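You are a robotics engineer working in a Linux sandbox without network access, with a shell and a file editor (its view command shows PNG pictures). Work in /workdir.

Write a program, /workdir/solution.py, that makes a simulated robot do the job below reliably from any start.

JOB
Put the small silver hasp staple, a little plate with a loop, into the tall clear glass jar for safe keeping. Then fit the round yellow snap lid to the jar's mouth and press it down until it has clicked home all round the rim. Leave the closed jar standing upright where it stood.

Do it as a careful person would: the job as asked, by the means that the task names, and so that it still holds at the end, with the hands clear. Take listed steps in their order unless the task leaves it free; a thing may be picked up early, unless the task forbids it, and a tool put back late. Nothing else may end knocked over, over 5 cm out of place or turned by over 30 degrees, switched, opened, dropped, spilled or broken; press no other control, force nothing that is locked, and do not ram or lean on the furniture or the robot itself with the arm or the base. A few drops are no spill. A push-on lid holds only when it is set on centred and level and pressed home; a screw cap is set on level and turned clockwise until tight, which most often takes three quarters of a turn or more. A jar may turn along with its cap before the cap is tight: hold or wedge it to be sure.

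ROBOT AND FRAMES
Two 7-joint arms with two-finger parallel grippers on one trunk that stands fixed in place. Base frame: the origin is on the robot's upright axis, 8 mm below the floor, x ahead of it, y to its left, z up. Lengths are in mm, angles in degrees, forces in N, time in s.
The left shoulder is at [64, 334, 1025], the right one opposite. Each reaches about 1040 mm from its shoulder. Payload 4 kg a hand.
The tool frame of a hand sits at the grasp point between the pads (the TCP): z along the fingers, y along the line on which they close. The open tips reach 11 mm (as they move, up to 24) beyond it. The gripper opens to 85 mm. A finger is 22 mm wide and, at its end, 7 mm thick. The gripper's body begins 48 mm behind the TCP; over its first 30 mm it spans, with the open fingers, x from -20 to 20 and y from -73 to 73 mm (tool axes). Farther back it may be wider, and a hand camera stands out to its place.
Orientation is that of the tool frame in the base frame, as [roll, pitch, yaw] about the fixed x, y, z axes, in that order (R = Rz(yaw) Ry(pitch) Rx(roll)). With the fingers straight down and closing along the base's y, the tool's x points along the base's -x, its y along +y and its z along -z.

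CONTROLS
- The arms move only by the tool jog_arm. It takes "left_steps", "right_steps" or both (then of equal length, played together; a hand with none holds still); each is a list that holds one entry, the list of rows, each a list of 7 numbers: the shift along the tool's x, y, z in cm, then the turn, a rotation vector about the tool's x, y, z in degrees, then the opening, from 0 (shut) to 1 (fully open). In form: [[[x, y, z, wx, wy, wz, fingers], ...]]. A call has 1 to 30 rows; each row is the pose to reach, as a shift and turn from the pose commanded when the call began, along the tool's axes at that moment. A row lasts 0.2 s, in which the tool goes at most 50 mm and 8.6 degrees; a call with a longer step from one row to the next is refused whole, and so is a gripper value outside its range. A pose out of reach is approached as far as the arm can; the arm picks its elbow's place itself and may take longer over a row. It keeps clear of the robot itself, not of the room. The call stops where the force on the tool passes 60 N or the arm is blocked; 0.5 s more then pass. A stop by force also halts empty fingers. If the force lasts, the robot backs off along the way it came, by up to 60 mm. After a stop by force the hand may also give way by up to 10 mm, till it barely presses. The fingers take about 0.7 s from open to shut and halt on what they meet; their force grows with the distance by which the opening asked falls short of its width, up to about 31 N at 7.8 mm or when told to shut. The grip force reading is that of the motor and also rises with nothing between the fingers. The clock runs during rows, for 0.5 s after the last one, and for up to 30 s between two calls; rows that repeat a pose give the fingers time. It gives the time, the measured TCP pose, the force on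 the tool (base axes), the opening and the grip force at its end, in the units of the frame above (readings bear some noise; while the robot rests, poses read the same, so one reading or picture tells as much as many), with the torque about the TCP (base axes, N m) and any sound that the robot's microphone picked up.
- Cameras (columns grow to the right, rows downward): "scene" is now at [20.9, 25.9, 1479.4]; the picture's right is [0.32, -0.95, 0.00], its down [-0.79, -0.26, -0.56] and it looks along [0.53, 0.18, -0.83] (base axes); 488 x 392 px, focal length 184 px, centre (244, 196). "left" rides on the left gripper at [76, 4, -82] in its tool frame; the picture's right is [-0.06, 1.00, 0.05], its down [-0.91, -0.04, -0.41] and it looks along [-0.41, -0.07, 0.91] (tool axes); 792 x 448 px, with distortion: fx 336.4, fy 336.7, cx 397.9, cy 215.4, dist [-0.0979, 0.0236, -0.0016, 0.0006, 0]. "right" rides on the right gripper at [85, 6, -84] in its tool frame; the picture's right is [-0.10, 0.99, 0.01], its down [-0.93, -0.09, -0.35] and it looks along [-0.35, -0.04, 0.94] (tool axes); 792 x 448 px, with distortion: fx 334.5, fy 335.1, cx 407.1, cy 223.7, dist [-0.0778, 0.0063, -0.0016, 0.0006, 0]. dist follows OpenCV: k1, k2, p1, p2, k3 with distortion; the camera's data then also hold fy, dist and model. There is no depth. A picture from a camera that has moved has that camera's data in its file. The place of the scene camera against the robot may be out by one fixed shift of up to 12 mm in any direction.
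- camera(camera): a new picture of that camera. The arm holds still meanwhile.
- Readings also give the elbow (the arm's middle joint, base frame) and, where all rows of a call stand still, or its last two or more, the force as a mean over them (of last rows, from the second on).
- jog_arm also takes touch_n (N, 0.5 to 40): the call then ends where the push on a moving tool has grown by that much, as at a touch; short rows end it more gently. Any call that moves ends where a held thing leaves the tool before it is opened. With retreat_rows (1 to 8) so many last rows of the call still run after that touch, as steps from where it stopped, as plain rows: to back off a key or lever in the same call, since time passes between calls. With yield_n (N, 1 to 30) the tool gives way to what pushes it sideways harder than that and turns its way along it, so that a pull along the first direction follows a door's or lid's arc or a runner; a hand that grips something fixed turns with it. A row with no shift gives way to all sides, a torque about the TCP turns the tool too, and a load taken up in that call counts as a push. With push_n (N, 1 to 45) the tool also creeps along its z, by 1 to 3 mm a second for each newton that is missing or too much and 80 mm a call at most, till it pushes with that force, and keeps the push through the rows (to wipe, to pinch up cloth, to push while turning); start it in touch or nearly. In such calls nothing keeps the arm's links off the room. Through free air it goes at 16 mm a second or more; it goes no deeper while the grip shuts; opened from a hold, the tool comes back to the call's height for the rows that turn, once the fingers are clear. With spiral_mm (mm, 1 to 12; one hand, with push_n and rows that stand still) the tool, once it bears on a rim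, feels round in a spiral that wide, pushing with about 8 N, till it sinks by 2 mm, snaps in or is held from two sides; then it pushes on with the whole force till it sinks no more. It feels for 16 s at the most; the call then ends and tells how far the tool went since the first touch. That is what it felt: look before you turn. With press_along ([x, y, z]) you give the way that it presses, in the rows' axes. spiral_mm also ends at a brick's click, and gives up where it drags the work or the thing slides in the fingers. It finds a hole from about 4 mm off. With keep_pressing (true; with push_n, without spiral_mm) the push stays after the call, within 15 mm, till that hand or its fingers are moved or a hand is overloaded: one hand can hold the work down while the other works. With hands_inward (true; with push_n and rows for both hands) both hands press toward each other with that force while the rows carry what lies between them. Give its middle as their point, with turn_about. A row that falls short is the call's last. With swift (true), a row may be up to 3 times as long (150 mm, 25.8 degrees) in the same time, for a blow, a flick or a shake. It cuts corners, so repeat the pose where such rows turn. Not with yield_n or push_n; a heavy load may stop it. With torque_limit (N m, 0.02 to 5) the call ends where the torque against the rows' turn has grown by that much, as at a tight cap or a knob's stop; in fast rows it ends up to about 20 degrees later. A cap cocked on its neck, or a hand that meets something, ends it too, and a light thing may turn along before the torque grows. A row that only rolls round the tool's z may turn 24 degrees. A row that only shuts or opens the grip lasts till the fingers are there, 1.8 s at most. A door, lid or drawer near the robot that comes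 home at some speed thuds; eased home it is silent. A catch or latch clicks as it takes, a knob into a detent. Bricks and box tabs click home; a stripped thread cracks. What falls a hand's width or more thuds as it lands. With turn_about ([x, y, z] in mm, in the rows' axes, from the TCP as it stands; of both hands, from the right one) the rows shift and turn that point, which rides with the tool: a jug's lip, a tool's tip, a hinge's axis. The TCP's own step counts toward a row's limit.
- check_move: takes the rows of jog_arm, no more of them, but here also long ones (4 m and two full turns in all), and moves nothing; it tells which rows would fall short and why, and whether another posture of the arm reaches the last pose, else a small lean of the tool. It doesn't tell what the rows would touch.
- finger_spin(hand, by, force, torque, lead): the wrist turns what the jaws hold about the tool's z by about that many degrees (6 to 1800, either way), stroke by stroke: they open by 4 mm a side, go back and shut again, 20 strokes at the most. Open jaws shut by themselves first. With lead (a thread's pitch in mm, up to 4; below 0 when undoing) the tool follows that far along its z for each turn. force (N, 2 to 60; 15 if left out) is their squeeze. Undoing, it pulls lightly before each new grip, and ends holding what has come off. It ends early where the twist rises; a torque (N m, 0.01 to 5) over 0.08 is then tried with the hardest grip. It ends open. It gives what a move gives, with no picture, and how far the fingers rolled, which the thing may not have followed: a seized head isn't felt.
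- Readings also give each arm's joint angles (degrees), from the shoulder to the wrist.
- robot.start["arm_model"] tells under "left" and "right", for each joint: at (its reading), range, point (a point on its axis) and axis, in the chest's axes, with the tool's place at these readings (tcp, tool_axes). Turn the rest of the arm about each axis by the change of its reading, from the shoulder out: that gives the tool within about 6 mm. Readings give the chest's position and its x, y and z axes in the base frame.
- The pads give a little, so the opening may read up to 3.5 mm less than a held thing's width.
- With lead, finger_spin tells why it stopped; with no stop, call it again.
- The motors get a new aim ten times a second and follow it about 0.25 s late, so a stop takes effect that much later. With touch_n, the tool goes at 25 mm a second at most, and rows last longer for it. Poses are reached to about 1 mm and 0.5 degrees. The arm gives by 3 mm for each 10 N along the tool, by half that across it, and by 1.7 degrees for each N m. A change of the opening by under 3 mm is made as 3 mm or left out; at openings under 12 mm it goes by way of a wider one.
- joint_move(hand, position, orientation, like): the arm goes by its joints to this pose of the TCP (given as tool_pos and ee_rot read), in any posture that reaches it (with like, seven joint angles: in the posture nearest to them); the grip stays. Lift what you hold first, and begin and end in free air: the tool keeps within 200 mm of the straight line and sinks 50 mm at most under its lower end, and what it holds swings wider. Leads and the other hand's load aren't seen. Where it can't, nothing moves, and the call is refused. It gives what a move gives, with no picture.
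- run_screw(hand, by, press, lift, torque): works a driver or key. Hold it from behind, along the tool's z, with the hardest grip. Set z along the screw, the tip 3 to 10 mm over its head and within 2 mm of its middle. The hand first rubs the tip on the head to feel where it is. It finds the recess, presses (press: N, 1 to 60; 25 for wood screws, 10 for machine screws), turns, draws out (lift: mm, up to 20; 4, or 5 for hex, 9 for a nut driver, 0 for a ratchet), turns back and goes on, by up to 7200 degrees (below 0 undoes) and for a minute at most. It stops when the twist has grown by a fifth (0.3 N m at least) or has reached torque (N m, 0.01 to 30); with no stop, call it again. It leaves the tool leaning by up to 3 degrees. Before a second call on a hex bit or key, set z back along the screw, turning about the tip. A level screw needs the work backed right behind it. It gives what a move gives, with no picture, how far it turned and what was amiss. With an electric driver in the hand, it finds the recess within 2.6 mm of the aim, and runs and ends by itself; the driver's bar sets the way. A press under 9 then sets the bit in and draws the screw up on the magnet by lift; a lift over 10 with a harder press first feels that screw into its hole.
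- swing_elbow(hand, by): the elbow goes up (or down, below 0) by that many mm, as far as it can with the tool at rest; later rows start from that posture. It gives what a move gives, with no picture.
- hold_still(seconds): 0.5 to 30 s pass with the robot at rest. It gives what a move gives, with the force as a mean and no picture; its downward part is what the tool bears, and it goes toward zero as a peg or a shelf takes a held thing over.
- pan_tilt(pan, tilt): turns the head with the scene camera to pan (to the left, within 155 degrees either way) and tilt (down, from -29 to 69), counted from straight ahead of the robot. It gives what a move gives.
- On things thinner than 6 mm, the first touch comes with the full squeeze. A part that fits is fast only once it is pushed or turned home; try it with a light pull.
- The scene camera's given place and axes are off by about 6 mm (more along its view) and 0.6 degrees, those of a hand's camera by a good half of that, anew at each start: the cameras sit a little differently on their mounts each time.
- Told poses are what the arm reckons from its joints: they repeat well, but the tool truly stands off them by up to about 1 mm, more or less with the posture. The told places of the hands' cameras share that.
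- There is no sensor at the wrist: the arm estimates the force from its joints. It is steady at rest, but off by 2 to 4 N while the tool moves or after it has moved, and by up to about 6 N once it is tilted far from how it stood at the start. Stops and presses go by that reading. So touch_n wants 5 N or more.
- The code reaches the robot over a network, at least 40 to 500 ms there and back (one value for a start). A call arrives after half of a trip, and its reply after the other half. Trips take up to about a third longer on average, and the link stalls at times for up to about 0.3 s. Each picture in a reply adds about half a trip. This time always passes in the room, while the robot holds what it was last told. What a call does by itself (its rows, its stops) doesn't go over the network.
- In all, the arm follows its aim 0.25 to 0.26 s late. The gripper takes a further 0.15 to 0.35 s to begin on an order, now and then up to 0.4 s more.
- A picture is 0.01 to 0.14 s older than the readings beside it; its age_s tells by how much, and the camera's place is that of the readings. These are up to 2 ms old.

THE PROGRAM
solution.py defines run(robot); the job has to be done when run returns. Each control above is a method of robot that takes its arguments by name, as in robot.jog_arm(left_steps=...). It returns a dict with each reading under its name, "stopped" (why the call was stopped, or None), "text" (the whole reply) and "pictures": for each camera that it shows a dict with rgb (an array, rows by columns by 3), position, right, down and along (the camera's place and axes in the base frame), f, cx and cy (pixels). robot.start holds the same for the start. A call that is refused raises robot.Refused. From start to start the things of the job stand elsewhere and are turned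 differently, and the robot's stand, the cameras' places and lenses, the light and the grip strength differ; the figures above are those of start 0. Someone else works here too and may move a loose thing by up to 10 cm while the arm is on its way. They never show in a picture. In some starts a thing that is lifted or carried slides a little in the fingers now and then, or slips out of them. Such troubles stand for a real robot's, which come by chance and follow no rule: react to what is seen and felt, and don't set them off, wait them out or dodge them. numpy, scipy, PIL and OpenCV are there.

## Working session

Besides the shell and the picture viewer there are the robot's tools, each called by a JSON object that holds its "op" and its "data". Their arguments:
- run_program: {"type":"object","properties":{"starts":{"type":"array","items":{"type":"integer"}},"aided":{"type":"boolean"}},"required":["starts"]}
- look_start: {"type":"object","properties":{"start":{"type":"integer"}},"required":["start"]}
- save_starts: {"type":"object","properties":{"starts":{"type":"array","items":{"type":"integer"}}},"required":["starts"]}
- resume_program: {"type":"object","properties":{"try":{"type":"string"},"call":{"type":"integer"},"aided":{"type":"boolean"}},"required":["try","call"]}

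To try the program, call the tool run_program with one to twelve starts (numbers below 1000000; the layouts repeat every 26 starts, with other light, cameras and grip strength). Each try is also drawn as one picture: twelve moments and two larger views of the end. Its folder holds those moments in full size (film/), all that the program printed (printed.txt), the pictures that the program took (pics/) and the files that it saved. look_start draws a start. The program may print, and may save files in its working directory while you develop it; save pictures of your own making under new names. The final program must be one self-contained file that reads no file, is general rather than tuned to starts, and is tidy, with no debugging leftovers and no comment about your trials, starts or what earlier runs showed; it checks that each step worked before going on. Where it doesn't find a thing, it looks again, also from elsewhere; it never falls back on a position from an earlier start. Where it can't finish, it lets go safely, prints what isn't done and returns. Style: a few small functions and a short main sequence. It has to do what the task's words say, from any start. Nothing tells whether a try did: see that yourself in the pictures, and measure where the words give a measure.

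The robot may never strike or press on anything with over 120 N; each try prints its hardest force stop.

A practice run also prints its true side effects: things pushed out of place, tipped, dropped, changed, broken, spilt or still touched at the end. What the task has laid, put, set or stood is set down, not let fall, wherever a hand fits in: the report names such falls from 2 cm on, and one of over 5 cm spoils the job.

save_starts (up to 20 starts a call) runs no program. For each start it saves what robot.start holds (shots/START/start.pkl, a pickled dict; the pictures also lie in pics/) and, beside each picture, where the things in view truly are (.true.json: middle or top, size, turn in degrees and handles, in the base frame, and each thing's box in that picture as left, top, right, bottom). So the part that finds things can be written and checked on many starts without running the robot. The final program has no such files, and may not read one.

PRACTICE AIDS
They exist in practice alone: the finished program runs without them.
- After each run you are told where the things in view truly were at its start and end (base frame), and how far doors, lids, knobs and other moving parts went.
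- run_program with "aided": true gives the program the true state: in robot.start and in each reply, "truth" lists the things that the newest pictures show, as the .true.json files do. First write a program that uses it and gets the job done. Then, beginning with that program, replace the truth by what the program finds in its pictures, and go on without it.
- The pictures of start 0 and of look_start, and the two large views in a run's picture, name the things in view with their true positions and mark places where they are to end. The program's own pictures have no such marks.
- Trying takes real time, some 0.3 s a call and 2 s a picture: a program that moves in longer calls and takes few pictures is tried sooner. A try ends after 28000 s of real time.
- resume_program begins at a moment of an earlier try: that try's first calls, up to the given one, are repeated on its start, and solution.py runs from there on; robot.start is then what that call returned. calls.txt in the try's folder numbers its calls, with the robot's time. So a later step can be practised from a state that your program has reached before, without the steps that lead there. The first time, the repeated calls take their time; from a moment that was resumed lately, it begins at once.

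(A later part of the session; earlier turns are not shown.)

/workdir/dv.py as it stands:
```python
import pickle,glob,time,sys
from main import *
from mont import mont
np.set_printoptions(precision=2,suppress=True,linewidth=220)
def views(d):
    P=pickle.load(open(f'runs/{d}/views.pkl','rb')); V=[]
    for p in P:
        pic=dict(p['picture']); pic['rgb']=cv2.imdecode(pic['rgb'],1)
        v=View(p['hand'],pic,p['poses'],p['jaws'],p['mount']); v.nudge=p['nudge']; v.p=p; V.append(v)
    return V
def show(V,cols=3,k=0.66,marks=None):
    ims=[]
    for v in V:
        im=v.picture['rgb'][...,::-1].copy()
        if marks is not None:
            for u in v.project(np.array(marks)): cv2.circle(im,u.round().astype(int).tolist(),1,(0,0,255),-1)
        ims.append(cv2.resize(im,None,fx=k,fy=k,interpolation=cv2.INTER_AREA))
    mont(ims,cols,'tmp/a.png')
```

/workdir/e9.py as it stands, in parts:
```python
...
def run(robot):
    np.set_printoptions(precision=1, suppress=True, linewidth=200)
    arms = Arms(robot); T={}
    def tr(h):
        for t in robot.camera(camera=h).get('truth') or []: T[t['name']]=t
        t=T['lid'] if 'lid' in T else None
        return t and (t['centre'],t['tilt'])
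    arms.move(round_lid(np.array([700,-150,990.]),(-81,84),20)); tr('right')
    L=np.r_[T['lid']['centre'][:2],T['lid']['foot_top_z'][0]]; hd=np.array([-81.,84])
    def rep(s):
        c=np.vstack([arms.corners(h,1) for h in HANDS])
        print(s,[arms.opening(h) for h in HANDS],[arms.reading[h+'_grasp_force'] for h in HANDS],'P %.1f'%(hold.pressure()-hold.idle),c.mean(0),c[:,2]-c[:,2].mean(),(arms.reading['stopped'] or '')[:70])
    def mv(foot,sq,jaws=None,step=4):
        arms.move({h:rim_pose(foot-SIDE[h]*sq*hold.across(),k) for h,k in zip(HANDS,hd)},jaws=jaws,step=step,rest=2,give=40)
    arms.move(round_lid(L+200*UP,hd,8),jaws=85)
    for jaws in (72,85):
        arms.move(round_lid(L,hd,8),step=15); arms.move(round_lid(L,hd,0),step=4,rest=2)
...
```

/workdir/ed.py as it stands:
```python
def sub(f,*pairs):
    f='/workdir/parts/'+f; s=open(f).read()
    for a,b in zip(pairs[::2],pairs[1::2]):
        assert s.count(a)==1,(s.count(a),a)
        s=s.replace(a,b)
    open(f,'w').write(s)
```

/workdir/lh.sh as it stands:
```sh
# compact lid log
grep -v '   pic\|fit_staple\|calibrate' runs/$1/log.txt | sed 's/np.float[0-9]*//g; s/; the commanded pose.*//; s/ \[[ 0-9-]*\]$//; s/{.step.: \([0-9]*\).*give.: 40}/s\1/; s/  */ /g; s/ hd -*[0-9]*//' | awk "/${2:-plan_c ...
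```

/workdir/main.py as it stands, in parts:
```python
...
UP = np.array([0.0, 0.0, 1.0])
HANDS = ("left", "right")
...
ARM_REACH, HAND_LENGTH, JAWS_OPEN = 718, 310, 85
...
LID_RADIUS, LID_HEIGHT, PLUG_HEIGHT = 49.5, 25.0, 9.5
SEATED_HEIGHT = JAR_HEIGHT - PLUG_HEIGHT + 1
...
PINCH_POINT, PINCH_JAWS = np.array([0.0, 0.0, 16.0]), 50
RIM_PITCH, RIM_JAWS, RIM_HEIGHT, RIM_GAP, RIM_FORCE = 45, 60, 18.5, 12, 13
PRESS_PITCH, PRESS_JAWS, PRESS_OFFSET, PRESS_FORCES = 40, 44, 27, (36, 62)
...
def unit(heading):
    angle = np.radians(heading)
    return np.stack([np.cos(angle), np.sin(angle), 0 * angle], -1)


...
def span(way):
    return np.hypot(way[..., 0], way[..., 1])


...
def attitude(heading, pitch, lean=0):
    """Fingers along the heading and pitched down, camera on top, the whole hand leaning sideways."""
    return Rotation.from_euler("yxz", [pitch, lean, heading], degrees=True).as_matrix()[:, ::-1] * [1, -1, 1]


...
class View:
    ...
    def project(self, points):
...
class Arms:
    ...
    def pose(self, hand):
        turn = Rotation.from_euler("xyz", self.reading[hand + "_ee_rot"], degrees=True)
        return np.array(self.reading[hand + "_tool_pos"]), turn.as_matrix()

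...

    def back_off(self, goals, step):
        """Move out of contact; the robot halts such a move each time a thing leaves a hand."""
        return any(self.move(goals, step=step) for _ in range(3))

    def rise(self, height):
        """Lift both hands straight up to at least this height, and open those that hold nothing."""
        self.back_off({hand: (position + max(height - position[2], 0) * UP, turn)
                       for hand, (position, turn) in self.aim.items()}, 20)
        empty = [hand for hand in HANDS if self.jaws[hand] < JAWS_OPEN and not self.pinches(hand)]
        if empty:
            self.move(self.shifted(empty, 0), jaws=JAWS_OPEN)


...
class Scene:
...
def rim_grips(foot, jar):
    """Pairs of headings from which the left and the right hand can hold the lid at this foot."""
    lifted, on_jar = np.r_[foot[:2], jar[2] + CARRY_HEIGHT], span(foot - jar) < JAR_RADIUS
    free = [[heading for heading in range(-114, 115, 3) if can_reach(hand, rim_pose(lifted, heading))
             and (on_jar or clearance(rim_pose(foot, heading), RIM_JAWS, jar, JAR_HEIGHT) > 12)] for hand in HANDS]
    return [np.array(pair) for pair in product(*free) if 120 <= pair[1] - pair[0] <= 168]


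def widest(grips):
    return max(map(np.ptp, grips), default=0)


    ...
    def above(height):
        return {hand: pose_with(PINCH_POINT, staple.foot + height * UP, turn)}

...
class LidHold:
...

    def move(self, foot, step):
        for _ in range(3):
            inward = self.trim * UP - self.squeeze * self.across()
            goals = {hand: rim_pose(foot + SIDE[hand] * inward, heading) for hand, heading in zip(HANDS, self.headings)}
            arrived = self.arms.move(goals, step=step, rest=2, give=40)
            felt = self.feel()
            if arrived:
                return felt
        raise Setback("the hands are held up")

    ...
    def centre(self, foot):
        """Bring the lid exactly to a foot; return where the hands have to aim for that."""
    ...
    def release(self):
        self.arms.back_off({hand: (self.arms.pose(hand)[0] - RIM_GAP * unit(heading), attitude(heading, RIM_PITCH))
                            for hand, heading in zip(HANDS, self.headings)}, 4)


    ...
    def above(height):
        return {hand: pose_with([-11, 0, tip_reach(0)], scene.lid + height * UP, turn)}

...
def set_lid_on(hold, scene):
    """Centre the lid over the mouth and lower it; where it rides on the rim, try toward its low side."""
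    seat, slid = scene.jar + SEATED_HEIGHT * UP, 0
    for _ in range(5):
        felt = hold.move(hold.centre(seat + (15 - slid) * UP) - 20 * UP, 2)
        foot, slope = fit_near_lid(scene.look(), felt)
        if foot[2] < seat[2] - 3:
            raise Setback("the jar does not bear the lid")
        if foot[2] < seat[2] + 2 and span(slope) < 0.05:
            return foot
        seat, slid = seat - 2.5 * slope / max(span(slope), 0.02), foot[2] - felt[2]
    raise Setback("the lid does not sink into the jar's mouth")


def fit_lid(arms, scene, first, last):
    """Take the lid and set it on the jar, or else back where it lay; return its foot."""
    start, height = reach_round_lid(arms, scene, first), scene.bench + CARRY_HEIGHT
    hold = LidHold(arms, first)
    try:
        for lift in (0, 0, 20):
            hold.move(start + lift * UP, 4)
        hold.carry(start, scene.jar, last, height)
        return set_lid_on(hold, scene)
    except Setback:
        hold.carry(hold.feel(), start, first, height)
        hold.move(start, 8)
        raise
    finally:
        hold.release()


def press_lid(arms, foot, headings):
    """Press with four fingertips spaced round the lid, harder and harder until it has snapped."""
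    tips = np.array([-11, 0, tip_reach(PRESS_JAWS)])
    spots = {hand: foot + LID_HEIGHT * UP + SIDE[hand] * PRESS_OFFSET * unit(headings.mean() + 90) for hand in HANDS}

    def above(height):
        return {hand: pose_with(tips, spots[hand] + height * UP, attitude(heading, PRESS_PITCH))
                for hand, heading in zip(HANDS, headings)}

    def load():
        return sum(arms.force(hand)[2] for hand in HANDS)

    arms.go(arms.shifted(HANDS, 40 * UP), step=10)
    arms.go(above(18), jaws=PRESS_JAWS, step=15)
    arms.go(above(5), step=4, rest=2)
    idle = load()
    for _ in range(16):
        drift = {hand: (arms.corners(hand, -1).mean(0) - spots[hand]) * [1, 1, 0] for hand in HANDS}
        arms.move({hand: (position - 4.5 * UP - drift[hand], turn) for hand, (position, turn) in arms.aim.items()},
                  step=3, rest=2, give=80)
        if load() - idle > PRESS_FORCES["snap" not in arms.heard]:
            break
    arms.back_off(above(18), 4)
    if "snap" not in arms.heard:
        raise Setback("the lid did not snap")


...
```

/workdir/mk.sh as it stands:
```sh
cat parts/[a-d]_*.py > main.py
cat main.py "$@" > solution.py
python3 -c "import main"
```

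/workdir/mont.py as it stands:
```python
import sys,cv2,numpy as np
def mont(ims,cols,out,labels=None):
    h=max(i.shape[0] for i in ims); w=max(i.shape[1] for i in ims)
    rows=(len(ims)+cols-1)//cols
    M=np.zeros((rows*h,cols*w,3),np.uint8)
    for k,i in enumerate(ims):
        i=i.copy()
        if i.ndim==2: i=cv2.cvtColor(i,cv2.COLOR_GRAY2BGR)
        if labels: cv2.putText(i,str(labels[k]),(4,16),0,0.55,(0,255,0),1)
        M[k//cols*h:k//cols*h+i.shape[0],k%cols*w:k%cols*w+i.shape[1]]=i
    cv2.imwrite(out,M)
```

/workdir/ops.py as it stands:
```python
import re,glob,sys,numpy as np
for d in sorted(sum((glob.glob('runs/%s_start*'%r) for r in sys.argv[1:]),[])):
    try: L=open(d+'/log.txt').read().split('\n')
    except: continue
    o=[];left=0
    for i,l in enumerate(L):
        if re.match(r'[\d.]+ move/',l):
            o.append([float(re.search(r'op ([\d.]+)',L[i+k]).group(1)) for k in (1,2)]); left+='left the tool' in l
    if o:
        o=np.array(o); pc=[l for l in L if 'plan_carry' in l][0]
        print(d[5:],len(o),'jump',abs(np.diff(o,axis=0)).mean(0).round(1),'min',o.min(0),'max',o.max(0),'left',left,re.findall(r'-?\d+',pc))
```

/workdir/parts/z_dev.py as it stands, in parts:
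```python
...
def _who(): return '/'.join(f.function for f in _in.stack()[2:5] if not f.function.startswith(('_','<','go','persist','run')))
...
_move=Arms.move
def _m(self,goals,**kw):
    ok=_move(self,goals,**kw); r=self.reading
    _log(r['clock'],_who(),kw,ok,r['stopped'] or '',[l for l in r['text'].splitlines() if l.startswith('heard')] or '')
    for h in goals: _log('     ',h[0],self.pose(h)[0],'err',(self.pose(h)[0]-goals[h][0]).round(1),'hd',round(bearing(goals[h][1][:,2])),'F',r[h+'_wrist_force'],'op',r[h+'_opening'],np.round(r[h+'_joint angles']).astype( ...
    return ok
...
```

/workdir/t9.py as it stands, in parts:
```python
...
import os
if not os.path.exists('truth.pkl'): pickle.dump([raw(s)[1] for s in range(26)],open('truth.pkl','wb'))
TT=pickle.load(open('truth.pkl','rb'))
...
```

```bash
cd /workdir && cp -r parts parts_bak1 && python3 - <<'E'
from ed import sub
sub('a_geometry.py',"RIM_PITCH, RIM_JAWS, RIM_HEIGHT, RIM_GAP, RIM_FORCE = 45, 60, 18.5, 12, 13",
 "RIM_PITCH, RIM_JAWS, RIM_PINCH, RIM_HEIGHT, RIM_GAP, RIM_FORCE = 45, 80, 74, 18, 14, 14")
sub('c_robot.py',"120 <= pair[1]","132 <= pair[1]",
'''    def back_off(self, goals, step):''','''    def back_off(self, goals, **options):''',
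"self.move(goals, step=step) for _","self.move(goals, **options) for _",
"in self.aim.items()}, 20)","in self.aim.items()}, step=20)")
sub('d_task.py',
"def move(self, foot, step):","def move(self, foot, step, jaws=None):",
"self.arms.move(goals, step=step, rest=2, give=40)","self.arms.move(goals, jaws, step, rest=2, give=40)",
'''        self.arms.back_off({hand: (self.arms.pose(hand)[0] - RIM_GAP * unit(heading), attitude(heading, RIM_PITCH))
                            for hand, heading in zip(HANDS, self.headings)}, 4)
''','''        """Take the squeeze off and open the fingers where they are, then draw them back."""
        for gap in (0, RIM_GAP):
            self.arms.back_off({hand: (self.arms.pose(hand)[0] - gap * unit(heading), attitude(heading, RIM_PITCH))
                                for hand, heading in zip(HANDS, self.headings)}, jaws=JAWS_OPEN, step=7, rest=2)
''',
'''try toward its low side."""
    seat, slid = scene.jar + SEATED_HEIGHT * UP, 0
    for _ in range(5):
        felt = hold.move(hold.centre(seat + (15 - slid) * UP) - 20 * UP, 2)''',
'''try again close by."""
    seat, slid = scene.jar + SEATED_HEIGHT * UP, 0
    for aside in (0, *3.5 * unit(np.arange(0, 360, 60))):
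        felt = hold.move(hold.centre(seat + aside + (15 - slid) * UP) - 20 * UP, 2)''',
'''        if foot[2] < seat[2] + 2 and span(slope) < 0.05:
            return foot
        seat, slid = seat - 2.5 * slope / max(span(slope), 0.02), foot[2] - felt[2]
''','''        if foot[2] + LID_RADIUS * span(slope) < seat[2] + 5.5:
            return foot
        slid = foot[2] - felt[2]
''',
'''        for lift in (0, 0, 20):
            hold.move(start + lift * UP, 4)''','''        for lift, jaws in ((0, RIM_JAWS), (0, RIM_JAWS), (0, RIM_PINCH), (20, RIM_PINCH)):
            hold.move(start + lift * UP, 4, jaws)''',
"arms.back_off(above(18), 4)","arms.back_off(above(18), step=4)")
sub('z_dev.py',"def _m(self,goals,**kw):\n    ok=_move(self,goals,**kw)","def _m(self,goals,*a,**kw):\n    ok=_move(self,goals,*a,**kw)","_who(),kw,ok","_who(),a or kw,ok")
E
sh mk.sh parts/z_dev.py; python3 - <<'E'
import pickle
from main import *
T=pickle.load(open('truth.pkl','rb'))
for s in range(26):
    J,L,S=T[s]
    if s==0: print(J,L)
    try: z=L['foot_top_z'][0]; j=np.r_[J['centre'][:2],z]; l=np.r_[L['centre'][:2],z]
    except Exception: j,l=J,L
    print(s,widest(rim_grips(l,j)),widest(rim_grips(j,j)),round(span(l-j)),end=' | ')
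E
```

```text
Traceback (most recent call last):
  File "<stdin>", line 5, in <module>
ValueError: too many values to unpack (expected 3)
```

```bash
cd /workdir && python3 - <<'E'
import pickle
from main import *
T=pickle.load(open('truth.pkl','rb'))
print(str(T[0])[:400])
for s in range(26):
    t=T[s]
    j=np.r_[t['J'][:2],780]; l=np.r_[t['L'][:2],780]
    print(s,widest(rim_grips(l,j)),widest(rim_grips(j,j)),round(span(l-j)),end=' | ')
E
```

```text
{'z': np.float64(787.59), 'J': array([607.  , 160.  , 787.59]), 'L': array([ 713.  , -156.  ,  787.59]), 'S': array([734.  , 145.  , 787.59]), 'yaw': 78.0, 'all': {'hasp staple': {'name': 'hasp staple', 'centre': [734.0, 145.0, 798.0], 'size': [30.0, 22.0, 22.0], 'yaw': 78.0, 'tilt': 0, 'foot_top_z': [788.0, 809.0]}, 'glass storage jar': {'name': 'glass storage jar', 'centre': [607.0, 160.0, 870.0
0 168 168 333 | 1 156 168 220 | 2 165 156 236 | 3 159 168 205 | 4 168 168 248 | 5 168 147 428 | 6 168 168 298 | 7 0 168 228 | 8 168 168 163 | 9 168 159 318 | 10 168 168 258 | 11 135 168 179 | 12 0 168 139 | 13 0 165 154 | 14 168 168 231 | 15 168 165 371 | 16 168 165 253 | 17 168 168 414 | 18 168 168 224 | 19 168 135 387 | 20 168 168 200 | 21 168 168 230 | 22 168 138 308 | 23 159 168 269 | 24 168 168 225 | 25 0 168 137 | 
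```

```bash
cd /workdir && python3 -c "
from ed import sub
sub('c_robot.py','132 <= pair[1]','126 <= pair[1]')"; sh mk.sh parts/z_dev.py
```

```text
(no output)
```

{"op": "run_program", "data": {"starts": [0,10,19,22,5,25], "aided": true}}

```text
start 0: the program ran to its end; ended at 219 s after 87 calls; force stops 0; side effects: none; picture: runs/022_start0/film.png
truly, at the start (base frame, mm): hasp staple middle [734.0, 145.0, 798.0], turned 78.0 degrees; glass storage jar middle [607.0, 160.0, 870.0], turned 164.0 degrees
truly, at the end (base frame, mm): hasp staple middle [601.0, 163.0, 804.0], turned 71.0 degrees; glass storage jar middle [607.0, 161.0, 870.0], turned 163.0 degrees; steel backing bar middle [789.0, 583.0, 801.0], turned -83.0 degrees; lid middle [607.0, 161.0, 955.0], turned -79.0 degrees; sheet offcut middle [937.0, -554.0, 793.0], turned -91.0 degrees; black hinge middle [928.0, -609.0, 797.0], turned -108.0 degrees; hinge leaf middle [952.0, -566.0, 791.0], turned to 0.0 degrees (shut 0.0, open -180.0); small tin middle [562.0, 773.0, 818.0], turned -83.0 degrees; black hinge middle [938.0, -605.0, 795.0], turned 1.0 degrees; hinge leaf middle [938.0, -602.0, 793.0], turned to 0.0 degrees (shut 0.0, open -180.0); hinge leaf middle [957.0, -588.0, 803.0], turned to 0.0 degrees (shut 0.0, open -180.0); black hinge middle [955.0, -567.0, 789.0], turned -123.0 degrees; hinge leaf middle [937.0, -626.0, 803.0], turned to -0.0 degrees (shut 0.0, open -180.0); black hinge middle [939.0, -626.0, 804.0], turned -122.0 degrees; black hinge middle [958.0, -590.0, 801.0], turned -132.0 degrees; black hinge middle [959.0, -597.0, 794.0], turned -126.0 degrees
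truly, parts that move: hinge leaf turns from 0 (shut) to -180 (open) degrees: 0 at the start, 0 to 0 on the way, 0 at the end; hinge leaf turns from 0 (shut) to -180 (open) degrees: 0 at the start, 0 to 0 on the way, 0 at the end; hinge leaf turns from 0 (shut) to -180 (open) degrees: -14.5 at the start, -14.5 to -14.5 on the way, -14.5 at the end; hinge leaf turns from 0 (shut) to -180 (open) degrees: -86.8 at the start, -86.8 to -86.8 on the way, -86.8 at the end; hinge leaf turns from 0 (shut) to -180 (open) degrees: 0 at the start, 0 to 0 on the way, 0 at the end; left drawer slides from 0 (shut) to 330 (open) mm: 0 at the start, 0 to 0 on the way, 0 at the end; hinge leaf turns from 0 (shut) to -180 (open) degrees: 0 at the start, 0 to 0 on the way, 0 at the end; hinge leaf turns from 0 (shut) to -180 (open) degrees: 0 at the start, 0 to 0 on the way, 0 at the end
Done: the staple is in the jar and the lid has snapped home.

start 10: the program ran to its end; ended at 215 s after 87 calls; force stops 0; side effects: none; picture: runs/022_start10/film.png
truly, at the start (base frame, mm): hasp staple middle [720.0, 273.0, 789.0], turned 49.0 degrees; glass storage jar middle [725.0, 112.0, 860.0], turned -136.0 degrees
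truly, at the end (base frame, mm): hasp staple middle [724.0, 115.0, 794.0], turned 77.0 degrees; glass storage jar middle [723.0, 113.0, 860.0], turned -138.0 degrees; steel backing bar middle [808.0, 590.0, 792.0], turned -88.0 degrees; lid middle [723.0, 113.0, 945.0], turned -94.0 degrees; punched disc middle [812.0, 237.0, 779.0], turned -25.0 degrees; rivet snap middle [954.0, -531.0, 793.0], turned 150.0 degrees; spare bolt guide middle [1013.0, -520.0, 839.0], turned -68.0 degrees; front bolt guide middle [1012.0, -459.0, 826.0], slid to 41.4 (shut 29.0, open 85.0); spare bolt guide middle [984.0, -429.0, 783.0], turned -13.0 degrees; front bolt guide middle [1015.0, -540.0, 833.0], slid to 46.4 (shut 29.0, open 85.0); spare bolt guide middle [959.0, -589.0, 783.0], turned -58.0 degrees; small tin middle [599.0, 799.0, 808.0], turned -88.0 degrees; front bolt guide middle [1016.0, -469.0, 811.0], slid to 29.0 (shut 29.0, open 85.0); spare bolt guide middle [1035.0, -446.0, 815.0], turned -10.0 degrees; spare bolt guide middle [1007.0, -383.0, 783.0], turned 7.0 degrees; sliding bolt middle [1047.0, -501.0, 832.0], turned 170.0 degrees
truly, parts that move: hinge leaf turns from 0 (shut) to -180 (open) degrees: -86.8 at the start, -86.8 to -86.8 on the way, -86.8 at the end; hinge leaf turns from 0 (shut) to -180 (open) degrees: 0 at the start, 0 to 0 on the way, 0 at the end; hinge leaf turns from 0 (shut) to -180 (open) degrees: -14.2 at the start, -14.2 to -14.2 on the way, -14.2 at the end; hinge leaf turns from 0 (shut) to -180 (open) degrees: 0 at the start, 0 to 0 on the way, 0 at the end; hinge leaf turns from 0 (shut) to -180 (open) degrees: 0 at the start, 0 to 0 on the way, 0 at the end; hinge leaf turns from 0 (shut) to -180 (open) degrees: 0 at the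 start, 0 to 0 on the way, 0 at the end; hinge leaf turns from 0 (shut) to -180 (open) degrees: 0 at the start, 0 to 0 on the way, 0 at the end; front bolt guide slides from 29 (shut) to 85 (open) mm: 29.2 at the start, 29 to 46.4 on the way, 29 at the end
Done: the staple is in the jar and the lid has snapped home.

start 19: the program ran to its end; ended at 249 s after 89 calls; force stops 0; side effects: none; picture: runs/022_start19/film.png
truly, at the start (base frame, mm): hasp staple middle [601.0, 294.0, 798.0], turned 124.0 degrees; glass storage jar middle [798.0, 238.0, 869.0], turned -177.0 degrees
truly, at the end (base frame, mm): hasp staple middle [806.0, 235.0, 803.0], turned 79.0 degrees; glass storage jar middle [798.0, 236.0, 869.0], turned -179.0 degrees; lid middle [798.0, 236.0, 954.0], turned -92.0 degrees; old punched disc middle [769.0, 343.0, 788.0], turned -17.0 degrees; punched disc middle [761.0, 337.0, 788.0], turned 37.0 degrees; steel backing bar middle [818.0, 598.0, 800.0], turned -87.0 degrees; old punched disc middle [820.0, 367.0, 788.0], turned -23.0 degrees; old punched disc middle [831.0, 368.0, 788.0], turned -87.0 degrees; old punched disc middle [829.0, 357.0, 788.0], turned -71.0 degrees; old punched disc middle [820.0, 345.0, 788.0], turned -86.0 degrees; old punched disc middle [842.0, 373.0, 788.0], turned -54.0 degrees; old punched disc middle [802.0, 322.0, 788.0], turned -22.0 degrees; punched disc middle [842.0, 362.0, 788.0], turned -11.0 degrees; punched disc middle [853.0, 373.0, 788.0], turned -18.0 degrees; old punched disc middle [849.0, 352.0, 788.0], turned -71.0 degrees; old punched disc middle [845.0, 342.0, 788.0], turned -72.0 degrees
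truly, parts that move: hinge leaf turns from 0 (shut) to -180 (open) degrees: 0 at the start, 0 to 0 on the way, 0 at the end; hinge leaf turns from 0 (shut) to -180 (open) degrees: -87.1 at the start, -87.1 to -87.1 on the way, -87.1 at the end; hinge leaf turns from 0 (shut) to -180 (open) degrees: 0 at the start, 0 to 0 on the way, 0 at the end; hinge leaf turns from 0 (shut) to -180 (open) degrees: 0 at the start, 0 to 0 on the way, 0 at the end; hinge leaf turns from 0 (shut) to -180 (open) degrees: 0 at the start, 0 to 0 on the way, 0 at the end; hinge leaf turns from 0 (shut) to -180 (open) degrees: 0 at the start, 0 to 0 on the way, 0 at the end; hinge leaf turns from 0 (shut) to -180 (open) degrees: 0 at the start, 0 to 0 on the way, 0 at the end; front bolt guide slides from 29 (shut) to 85 (open) mm: 41.4 at the start, 29 to 41.4 on the way, 29 at the end
Done: the staple is in the jar and the lid has snapped home.

start 22: the program ran to its end; ended at 268 s after 104 calls; force stops 0; side effects: none; picture: runs/022_start22/film.png
truly, at the start (base frame, mm): hasp staple middle [695.0, 269.0, 792.0], turned -79.0 degrees; glass storage jar middle [845.0, 18.0, 863.0], turned -140.0 degrees
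truly, at the end (base frame, mm): hasp staple middle [870.0, 8.0, 797.0], turned -112.0 degrees; glass storage jar middle [845.0, 18.0, 863.0], turned -140.0 degrees; small tin middle [699.0, 682.0, 811.0], turned -92.0 degrees; steel backing bar middle [895.0, 461.0, 795.0], turned -92.0 degrees; sheet offcut middle [874.0, -686.0, 787.0], turned -100.0 degrees; rivet middle [1025.0, -452.0, 783.0], turned -85.0 degrees; spare bolt guide middle [1009.0, -567.0, 786.0], turned 163.0 degrees
truly, parts that move: hinge leaf turns from 0 (shut) to -180 (open) degrees: 0 at the start, 0 to 0 on the way, 0 at the end; hinge leaf turns from 0 (shut) to -180 (open) degrees: -17.8 at the start, -17.8 to -17.8 on the way, -17.8 at the end; hinge leaf turns from 0 (shut) to -180 (open) degrees: 0 at the start, 0 to 0 on the way, 0 at the end; hinge leaf turns from 0 (shut) to -180 (open) degrees: 0 at the start, 0 to 0 on the way, 0 at the end; left drawer slides from 0 (shut) to 330 (open) mm: 0 at the start, 0 to 0 on the way, 0 at the end
stow_staple: the staple was not heard to land
Done: the staple is in the jar and the lid has snapped home.

start 5: the program ran to its end; ended at 240 s after 87 calls; force stops 0; side effects: none; picture: runs/022_start5/film.png
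truly, at the start (base frame, mm): hasp staple middle [683.0, 384.0, 788.0], turned 149.0 degrees; glass storage jar middle [765.0, 258.0, 859.0], turned -23.0 degrees
truly, at the end (base frame, mm): hasp staple middle [771.0, 259.0, 793.0], turned 84.0 degrees; glass storage jar middle [765.0, 258.0, 859.0], turned -23.0 degrees; lid middle [765.0, 258.0, 944.0], turned -94.0 degrees; old punched disc middle [839.0, 346.0, 777.0], turned -50.0 degrees; old punched disc middle [820.0, 315.0, 777.0], turned -112.0 degrees; punched disc middle [853.0, 347.0, 777.0], turned -50.0 degrees; old punched disc middle [828.0, 307.0, 777.0], turned -82.0 degrees; old punched disc middle [884.0, 376.0, 777.0], turned -49.0 degrees; old punched disc middle [894.0, 393.0, 777.0], turned -44.0 degrees; steel backing bar middle [912.0, 554.0, 791.0], turned -90.0 degrees; punched disc middle [851.0, 310.0, 777.0], turned 170.0 degrees; old punched disc middle [873.0, 318.0, 777.0], turned -4.0 degrees; old punched disc middle [848.0, 289.0, 777.0], turned -27.0 degrees; punched disc middle [883.0, 325.0, 777.0], turned -52.0 degrees; old punched disc middle [866.0, 278.0, 777.0], turned -24.0 degrees; punched disc middle [861.0, 261.0, 777.0], turned -79.0 degrees
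truly, parts that move: hinge leaf turns from 0 (shut) to -180 (open) degrees: 0 at the start, 0 to 0 on the way, 0 at the end; hinge leaf turns from 0 (shut) to -180 (open) degrees: 0 at the start, 0 to 0 on the way, 0 at the end; hinge leaf turns from 0 (shut) to -180 (open) degrees: -14.5 at the start, -14.5 to -14.5 on the way, -14.5 at the end; hinge leaf turns from 0 (shut) to -180 (open) degrees: -86.8 at the start, -86.8 to -86.8 on the way, -86.8 at the end; hinge leaf turns from 0 (shut) to -180 (open) degrees: 0 at the start, 0 to 0 on the way, 0 at the end; hinge leaf turns from 0 (shut) to -180 (open) degrees: -58.9 at the start, -58.9 to -58.9 on the way, -58.9 at the end; hinge leaf turns from 0 (shut) to -180 (open) degrees: 0 at the start, 0 to 0 on the way, 0 at the end; hinge leaf turns from 0 (shut) to -180 (open) degrees: -45.2 at the start, -45.2 to -45.2 on the way, -45.2 at the end
Done: the staple is in the jar and the lid has snapped home.

start 25: the program ran to its end; ended at 377 s after 130 calls; force stops 0; side effects: none; picture: runs/022_start25/film.png
truly, at the start (base frame, mm): hasp staple middle [784.0, -13.0, 792.0], turned -166.0 degrees; glass storage jar middle [688.0, -102.0, 863.0], turned 80.0 degrees
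truly, at the end (base frame, mm): hasp staple middle [683.0, -97.0, 797.0], turned -125.0 degrees; glass storage jar middle [688.0, -101.0, 863.0], turned 80.0 degrees; steel backing bar middle [895.0, 479.0, 794.0], turned -96.0 degrees; small tin middle [714.0, 713.0, 811.0], turned -96.0 degrees; lid middle [688.0, -101.0, 949.0], turned -98.0 degrees; black hinge middle [695.0, -693.0, 788.0], turned -153.0 degrees; hinge leaf middle [709.0, -699.0, 792.0], turned to -86.6 degrees (shut 0.0, open -180.0); sheet offcut middle [794.0, -664.0, 787.0], turned -104.0 degrees; hinge leaf middle [697.0, -695.0, 786.0], turned to 0.0 degrees (shut 0.0, open -180.0); black hinge middle [707.0, -693.0, 783.0], turned -156.0 degrees; hinge leaf middle [679.0, -706.0, 788.0], turned to 0.0 degrees (shut 0.0, open -180.0); black hinge middle [681.0, -708.0, 786.0], turned -142.0 degrees; hinge leaf middle [662.0, -714.0, 788.0], turned to 0.0 degrees (shut 0.0, open -180.0); black hinge middle [692.0, -717.0, 789.0], turned -51.0 degrees; hinge leaf middle [690.0, -719.0, 791.0], turned to 0.0 degrees (shut 0.0, open -180.0); black hinge middle [663.0, -715.0, 786.0], turned -146.0 degrees
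truly, parts that move: hinge leaf turns from 0 (shut) to -180 (open) degrees: 0 at the start, 0 to 0 on the way, 0 at the end; front bolt guide slides from 29 (shut) to 85 (open) mm: 41.4 at the start, 29 to 46.4 on the way, 41.4 at the end; hinge leaf turns from 0 (shut) to -180 (open) degrees: -86.6 at the start, -86.6 to -86.6 on the way, -86.6 at the end; hinge leaf turns from 0 (shut) to -180 (open) degrees: 0 at the start, 0 to 0 on the way, 0 at the end; left drawer slides from 0 (shut) to 330 (open) mm: 0 at the start, 0 to 0 on the way, 0 at the end; rear bolt guide slides from -85 (shut) to -21 (open) mm: -72.1 at the start, -72.1 to -72.1 on the way, -72.1 at the end; hinge leaf turns from 0 (shut) to -180 (open) degrees: 0 at the start, 0 to 0 on the way, 0 at the end; hinge leaf turns from 0 (shut) to -180 (open) degrees: 0 at the start, 0 to 0 on the way, 0 at the end
stow_staple: the staple is not seen where it was sought
Done: the staple is in the jar and the lid has snapped home.
```

```bash
cd /workdir && python3 ops.py 022; sh lh.sh 022_start19 plan_carry 40 | cut -c1-230; grep -h "fit_near_lid" runs/022_*/log.txt | grep -v reach_round| cut -c23-
```

```text
022_start0 10 jump [0.5 0.4] min [80.9 80.9] max [85.1 82.8] left 0 ['-84', '84', '-84', '84']
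022_start10 11 jump [0.7 0.4] min [81.6 83.1] max [86.1 86.1] left 0 ['-78', '90', '-78', '90']
022_start19 12 jump [0.3 0.9] min [80.  75.5] max [82.  81.5] left 0 ['-75', '60', '-75', '60']
022_start22 11 jump [0.1 0.1] min [81.2 80.8] max [81.9 81.5] left 0 ['-69', '69', '-69', '69']
022_start25 10 jump [1.5 1.3] min [77.4 78.1] max [83.8 84.5] left 0 ['-48', '111', '-54', '105']
022_start5 10 jump [0.2 0.3] min [80.4 79.2] max [81.6 81.2] left 0 ['-81', '66', '-81', '66']

 plan_carry close_jar (array([-75, 60]), array([-75, 60]))
167.9 reach_round_lid/fit_lid {'jaws': 80} True  | err [ 0.4 0. -0.2] F [0.1, -0.3, 0.8] op 80.5 | err [ 0.1 0.2 -0. ] F [0.3, 1.5, -2.1] op 80.5
 check_jar [0.16 0.16]
 search lid_evidence fit_level_lid/reach_round_lid/fit_lid [ 688.12 -133.12 787.71] [0. 0.] 0.8
178.1 reach_round_lid/fit_lid {'step': 8, 'touch_n': 10} True  | err [-0.7 -0.3 -0.5] F [-0.3, 0.3, 1.0] op 80.5 | err [-0.2 -0.3 0.2] F [1.3, 0.6, -1.2] op 80.5
 search lid_evidence fit_near_lid/reach_round_lid/fit_lid [ 687.62 -132.88 787.21] [-0.78 0.78] 0.78
181.7 reach_round_lid/fit_lid/close_jar {'step': 4, 'rest': 2} True  | err [0.3 0.1 0.3] F [0.2, -0.4, -1.2] op 80.5 | err [-0.2 -0.4 0.5] F [1.0, 0.0, -1.8] op 80.5
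183.5 move/fit_lid/close_jar (80, 4) True  | err [ 2.8 5.7 -0.1] F [0.7, 5.8, -1.4] op 81.2 | err [ 1.1 -5.7 -0.1] F [-0.4, -6.1, -1.3] op 81.2 felt [ 689.2 -132.8 787.84] squeeze 12.7 pressure 6.2 idle -0.3 trim 0.0
185.8 move/fit_lid/close_jar (80, 4) True  | err [ 5.5 9.2 -0.1] F [0.6, 10.8, -0.8] op 82.0 | err [ 2.2 -9.7 -0.4] F [-1.9, -10.6, -0.9] op 81.5 felt [ 691.16 -132.82 787.82] squeeze 14.5 pressure 11.0 idle -0.3 trim -0.1
188.1 move/fit_lid/close_jar (74, 4) True  | err [ 6.5 11.5 0. ] F [0.9, 13.7, -0.1] op 81.5 | err [ 2.9 -13. 0. ] F [-1.6, -13.8, -0.4] op 79.5 felt [ 692.57 -132.7 787.83] squeeze 14.5 pressure 14.0 idle -0.3 trim -0.2
190.6 move/fit_lid/close_jar (74, 4) True  | err [ 6.4 11.9 -1.4] F [1.4, 13.3, 0.4] op 81.5 | err [ 2.4 -12.5 -0.9] F [-0.7, -12.5, -1.7] op 79.2 felt [ 692.24 -132.18 806.52] squeeze 14.5 pressure 13.2 idle -0.3 trim -0.1
194.2 move/carry/fit_lid (None, 15) True  | err [ 8. 13. -0.8] F [2.3, 15.5, -0.5] op 81.2 | err [ 2.5 -13.4 -1.3] F [-1.5, -15.1, -2.4] op 76.0 felt [ 694.06 -130.9 976.18] squeeze 13.5 pressure 15.7 idle -0.3 trim -0.7
198.1 move/carry/fit_lid (None, 15) True  | err [ 6.5 13.6 0.1] F [4.6, 12.0, 0.2] op 81.2 | err [ 2.1 -11.6 -2. ] F [-4.3, -12.4, -2.1] op 75.5 felt [748.17 55.99 976.24] squeeze 13.5 pressure 12.9 idle -0.3 trim -1.5
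202.5 move/carry/fit_lid (None, 15) True  | err [ 4.4 15.5 0.7] F [6.7, 13.7, 1.5] op 80.0 | err [ 2.2 -8.5 -3. ] F [-6.9, -13.5, -3.0] op 79.2 felt [801.45 242.18 976.31] squeeze 13.5 pressure 14.6 idle -0.3 trim -1.9
204.7 move/centre/set_lid_on (None, 5) True  | err [ 4.7 14.9 1. ] F [6.2, 15.2, 1.2] op 80.0 | err [ 2.4 -9.3 -3.2] F [-6.7, -12.8, -2.2] op 79.2 felt [801.73 241.44 956.86] squeeze 13.5 pressure 15.0 idle -0.3 trim -2.2
206.4 move/centre/set_lid_on (None, 5) True  | err [ 5.1 15.1 0.9] F [5.1, 13.8, 2.2] op 80.0 | err [ 2.8 -9.1 -3.7] F [-4.2, -12.6, -2.3] op 79.2 felt [797.93 238.3 957.9 ] squeeze 13.5 pressure 13.9 idle -0.3 trim -2.4
208.0 move/centre/set_lid_on (None, 5) True  | err [ 4.4 15. 0.5] F [5.2, 14.1, 2.1] op 80.0 | err [ 2.2 -9.1 -4.3] F [-4.4, -12.6, -2.7] op 79.2 felt [796.8 238.06 957.75] squeeze 13.5 pressure 14.1 idle -0.3 trim -2.6
209.4 move/centre/set_lid_on (None, 5) True  | err [ 4.3 14.8 1.4] F [5.2, 13.3, 1.7] op 80.0 | err [ 2.2 -9.2 -4.3] F [-4.6, -12.2, -2.7] op 79.2 felt [797.45 237.97 958.65] squeeze 13.5 pressure 13.5 idle -0.3 trim -2.9
212.9 move/set_lid_on/fit_lid (None, 2) True  | err [ 4.6 14.4 5.7] F [6.5, 14.7, 7.1] op 80.0 | err [ 2.3 -9.8 -0.5] F [-6.0, -13.0, -0.3] op 78.8 felt [797.66 237.66 942.73] squeeze 13.5 pressure 14.8 idle -0.3 trim -3.2
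 TRUTH lid [798.0, 238.0, 955.0] 0 -87.0
 search lid_evidence fit_near_lid/set_lid_on/fit_lid [798.16 237.91 942.23] [0.78 0.78] 0.71
216.3 back_off/release {'jaws': 85, 'step': 7, 'rest': 2} True  | err [ 0.1 -0.2 -0.2] F [0.3, -0.4, 0.5] op 85.2 | err [-0.2 -0.4 -0.4] F [1.1, 0.2, -1.0] op 85.2
218.3 back_off/release {'jaws': 85, 'step': 7, 'rest': 2} True  | err [-0.2 0.2 0.1] F [0.9, -0.6, -0.7] op 85.2 | err [-0.2 0.1 -0.1] F [0.5, 1.4, -1.6] op 85.2
220.1 press_lid/close_jar {'step': 10} True  | err [-0.3 -0.2 0.4] F [-0.4, -1.1, 0.2] op 85.2 | err [-0.4 0.1 0.3] F [0.6, 0.6, -2.5] op 85.2
221.9 press_lid/close_jar {'jaws': 44, 'step': 15} True  | err [-0.1 0. -0.4] F [-0.3, -0.7, 0.5] op 44.5 | err [ 0.2 -0.2 -0.5] F [0.3, 0.6, -3.3] op 44.8
223.9 press_lid/close_jar {'step': 4, 'rest': 2} True  | err [-0.3 0.2 0.3] F [-0.2, -1.2, 2.3] op 44.5 | err [-0. -0. -0.1] F [1.1, 0.6, -2.1] op 44.8
225.6 press_lid/close_jar {'step': 3, 'rest': 2, 'give': 80} True  | err [-0.4 -0.1 0.6] F [0.7, -2.0, 3.1] op 44.5 | err [-0.1 -0. 0.4] F [1.3, 0.6, -1.4] op 44.8
227.4 press_lid/close_jar {'step': 3, 'rest': 2, 'give': 80} True ['heard: snap'] | err [-0.4 -0.3 3.7] F [1.9, -1.5, 7.1] op 44.5 | err [-0.3 0.1 3.7] F [0.9, 0.8, 1.3] op 44.8
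229.1 press_lid/close_jar {'step': 3, 'rest': 2, 'give': 80} True  | err [-0.6 -0.5 8.1] F [2.6, -1.3, 11.2] op 44.5 | err [-0.5 0.3 8.1] F [-0.3, -0.1, 4.2] op 44.8
230.8 press_lid/close_jar {'step': 3, 'rest': 2, 'give': 80} True  | err [-0.6 -0.6 12.5] F [1.9, -1.9, 16.4] op 44.5 | err [-0.8 0.5 12.5] F [-0.9, -0.6, 7.7] op 44.8
232.4 press_lid/close_jar {'step': 3, 'rest': 2, 'give': 80} True  | err [-0.7 -0.8 16.9] F [2.2, -1.7, 21.0] op 44.5 | err [-0.9 0.7 16.9] F [-1.4, -0.4, 10.1] op 44.8
234.1 press_lid/close_jar {'step': 3, 'rest': 2, 'give': 80} True  | err [-0.8 -0.9 21.3] F [2.9, -1.6, 25.3] op 44.8 | err [-1. 0.9 21.3] F [-2.4, -1.4, 13.8] op 44.8
237.2 back_off/press_lid {'step': 4} True  | err [-0.1 0. 0.1] F [-0.9, -0.5, 0.9] op 44.5 | err [-0.4 0.6 -0.3] F [0.5, 0.6, -0.8] op 44.8
239.0 back_off/rise {'step': 20} True  | err [-0.9 0.2 0.2] F [0.0, -1.1, 0.0] op 44.5 | err [0.1 0.1 0.4] F [0.5, 1.4, -2.3] op 44.8
241.4 rise/close_jar {'jaws': 85} True  | err [-0.9 0.2 0.1] F [-0.1, -1.2, 0.0] op 84.8 | err [-0.1 -0. -0.3] F [0.6, 1.4, -2.6] op 84.8
 TRUTH glass storage jar [798.0, 236.0, 869.0] 0 -179.0
 TRUTH lid [798.0, 236.0, 954.0] 0 -92.0
 search lid_evidence fit_near_lid/close_jar [799.25 236.88 941.71] [0. 0.] 0.66
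243.9 back_off/rise {'step': 20} True  | err [-0.9 0.3 0.1] F [0.0, -1.0, 0.0] op 84.8 | err [-0. -0. -0.2] F [0.3, 1.1, -2.6] op 84.8
 fit_near_lid/set_lid_on/fit_lid [607.25 160.05 941.34] [1.56 1.56] 0.66
 fit_near_lid/close_jar [607.94 160.38 940.34] [-3.91  0.  ] 0.77
 fit_near_lid/set_lid_on/fit_lid [721.63 111.85 931.5 ] [8.59 0.78] 0.64
 fit_near_lid/close_jar [723.56 113.   932.32] [-2.34 -0.78] 0.79
 fit_near_lid/set_lid_on/fit_lid [798.16 237.91 942.23] [0.78 0.78] 0.71
 fit_near_lid/close_jar [799.25 236.88 941.71] [0. 0.] 0.66
 fit_near_lid/set_lid_on/fit_lid [845.8   17.14 937.34] [-1.56 -0.78] 0.7
 fit_near_lid/close_jar [844.94  16.31 937.95] [0.   2.34] 0.77
 fit_near_lid/set_lid_on/fit_lid [ 687.34 -102.73  934.13] [0.78 0.  ] 0.63
 fit_near_lid/close_jar [ 688.44 -101.31  933.49] [-3.12 -1.56] 0.72
 fit_near_lid/set_lid_on/fit_lid [763.33 261.68 933.23] [ 6.25 -6.25] 0.6
 fit_near_lid/close_jar [764.38 257.75 933.98] [1.56 5.47] 0.69
```

View /workdir/runs/022_start22/film.png

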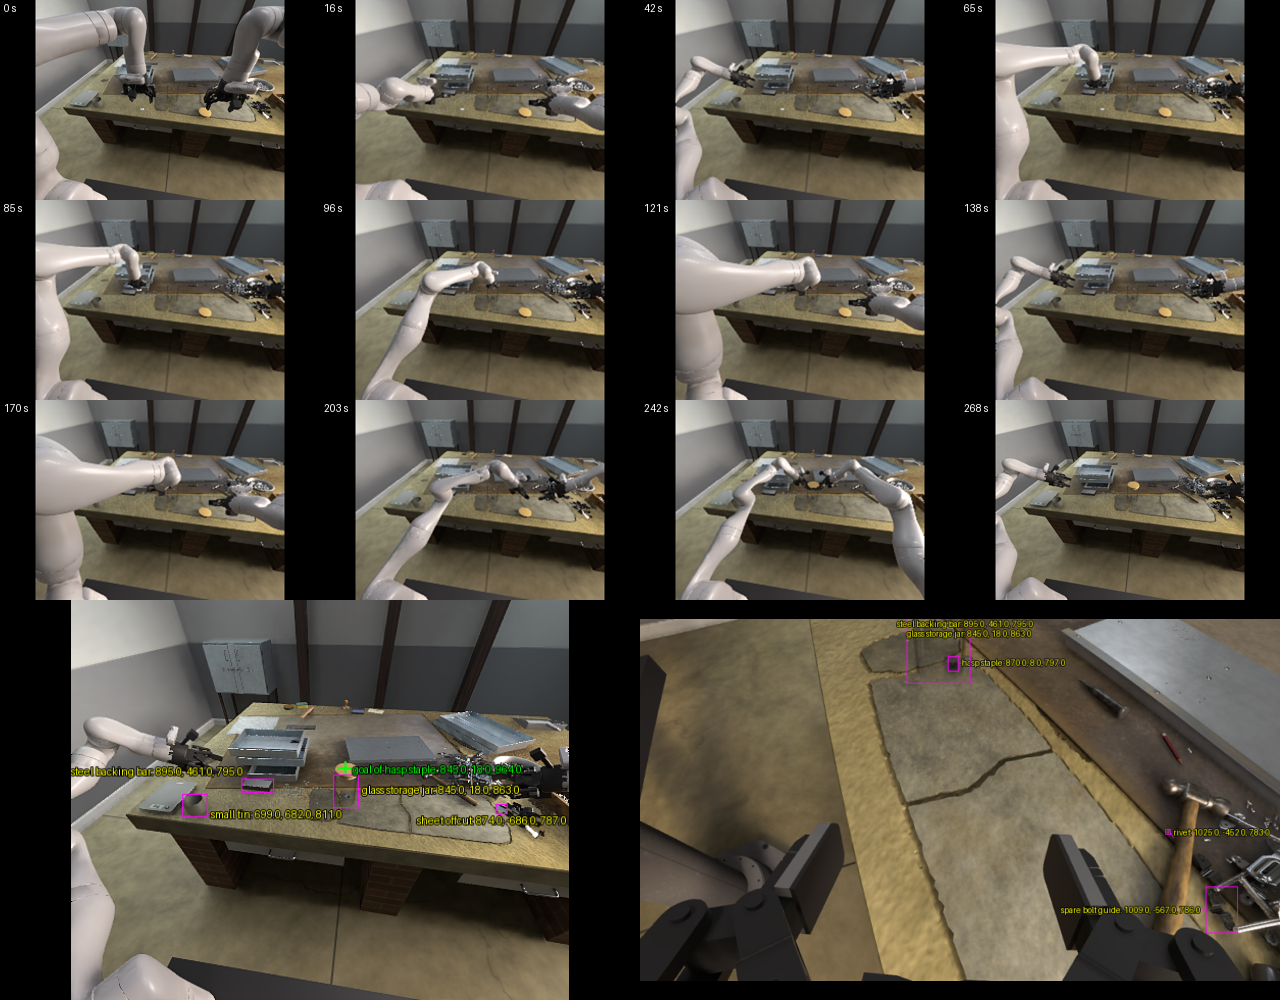

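```bash
cd /workdir && for s in 10 5; do grep -B6 "fit_near_lid/set_lid_on" runs/022_start$s/log.txt | cut -c1-150 | grep -v "^      [lr]"; done; python3 - <<'E'
from dv import *
V=[v for s in (10,5) for v in views(f'022_start{s}') if 'set_lid_on' in v.p['who']]+views('022_start5')[-2:]
ims=[]
for v in V:
    im=v.picture['rgb'][...,::-1].copy()
    e=cv2.Canny((v.free*255).astype(np.uint8),50,100)>0; im[e]=(0,255,0)
    c=np.array(v.p['truth']['lid'][0])
    for u in v.project(c+11.5*UP+49.5*unit(np.arange(0,360,6))): cv2.circle(im,u.round().astype(int).tolist(),2,(0,0,255),-1)
    ims.append(cv2.resize(im,None,fx=.75,fy=.75,interpolation=cv2.INTER_AREA))
mont(ims,2,'tmp/a.png')
E
```

```text
   felt [724.63 112.6  934.  ] squeeze 16.6 pressure 14.1 idle -2.1 trim -0.3
      TRUTH lid [725.0, 112.0, 945.0] 0 -91.0
   pic 23 left
   pic 24 right
   search lid_evidence fit_near_lid/set_lid_on/fit_lid [721.63 111.85 931.5 ] [8.59 0.78] 0.64
   felt [765.83 259.43 933.23] squeeze 11.2 pressure 16.6 idle -0.4 trim -1.5
      TRUTH lid [766.0, 258.0, 945.0] 0 -90.0
   pic 23 left
   pic 24 right
   search lid_evidence fit_near_lid/set_lid_on/fit_lid [763.33 261.68 933.23] [ 6.25 -6.25] 0.6
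```

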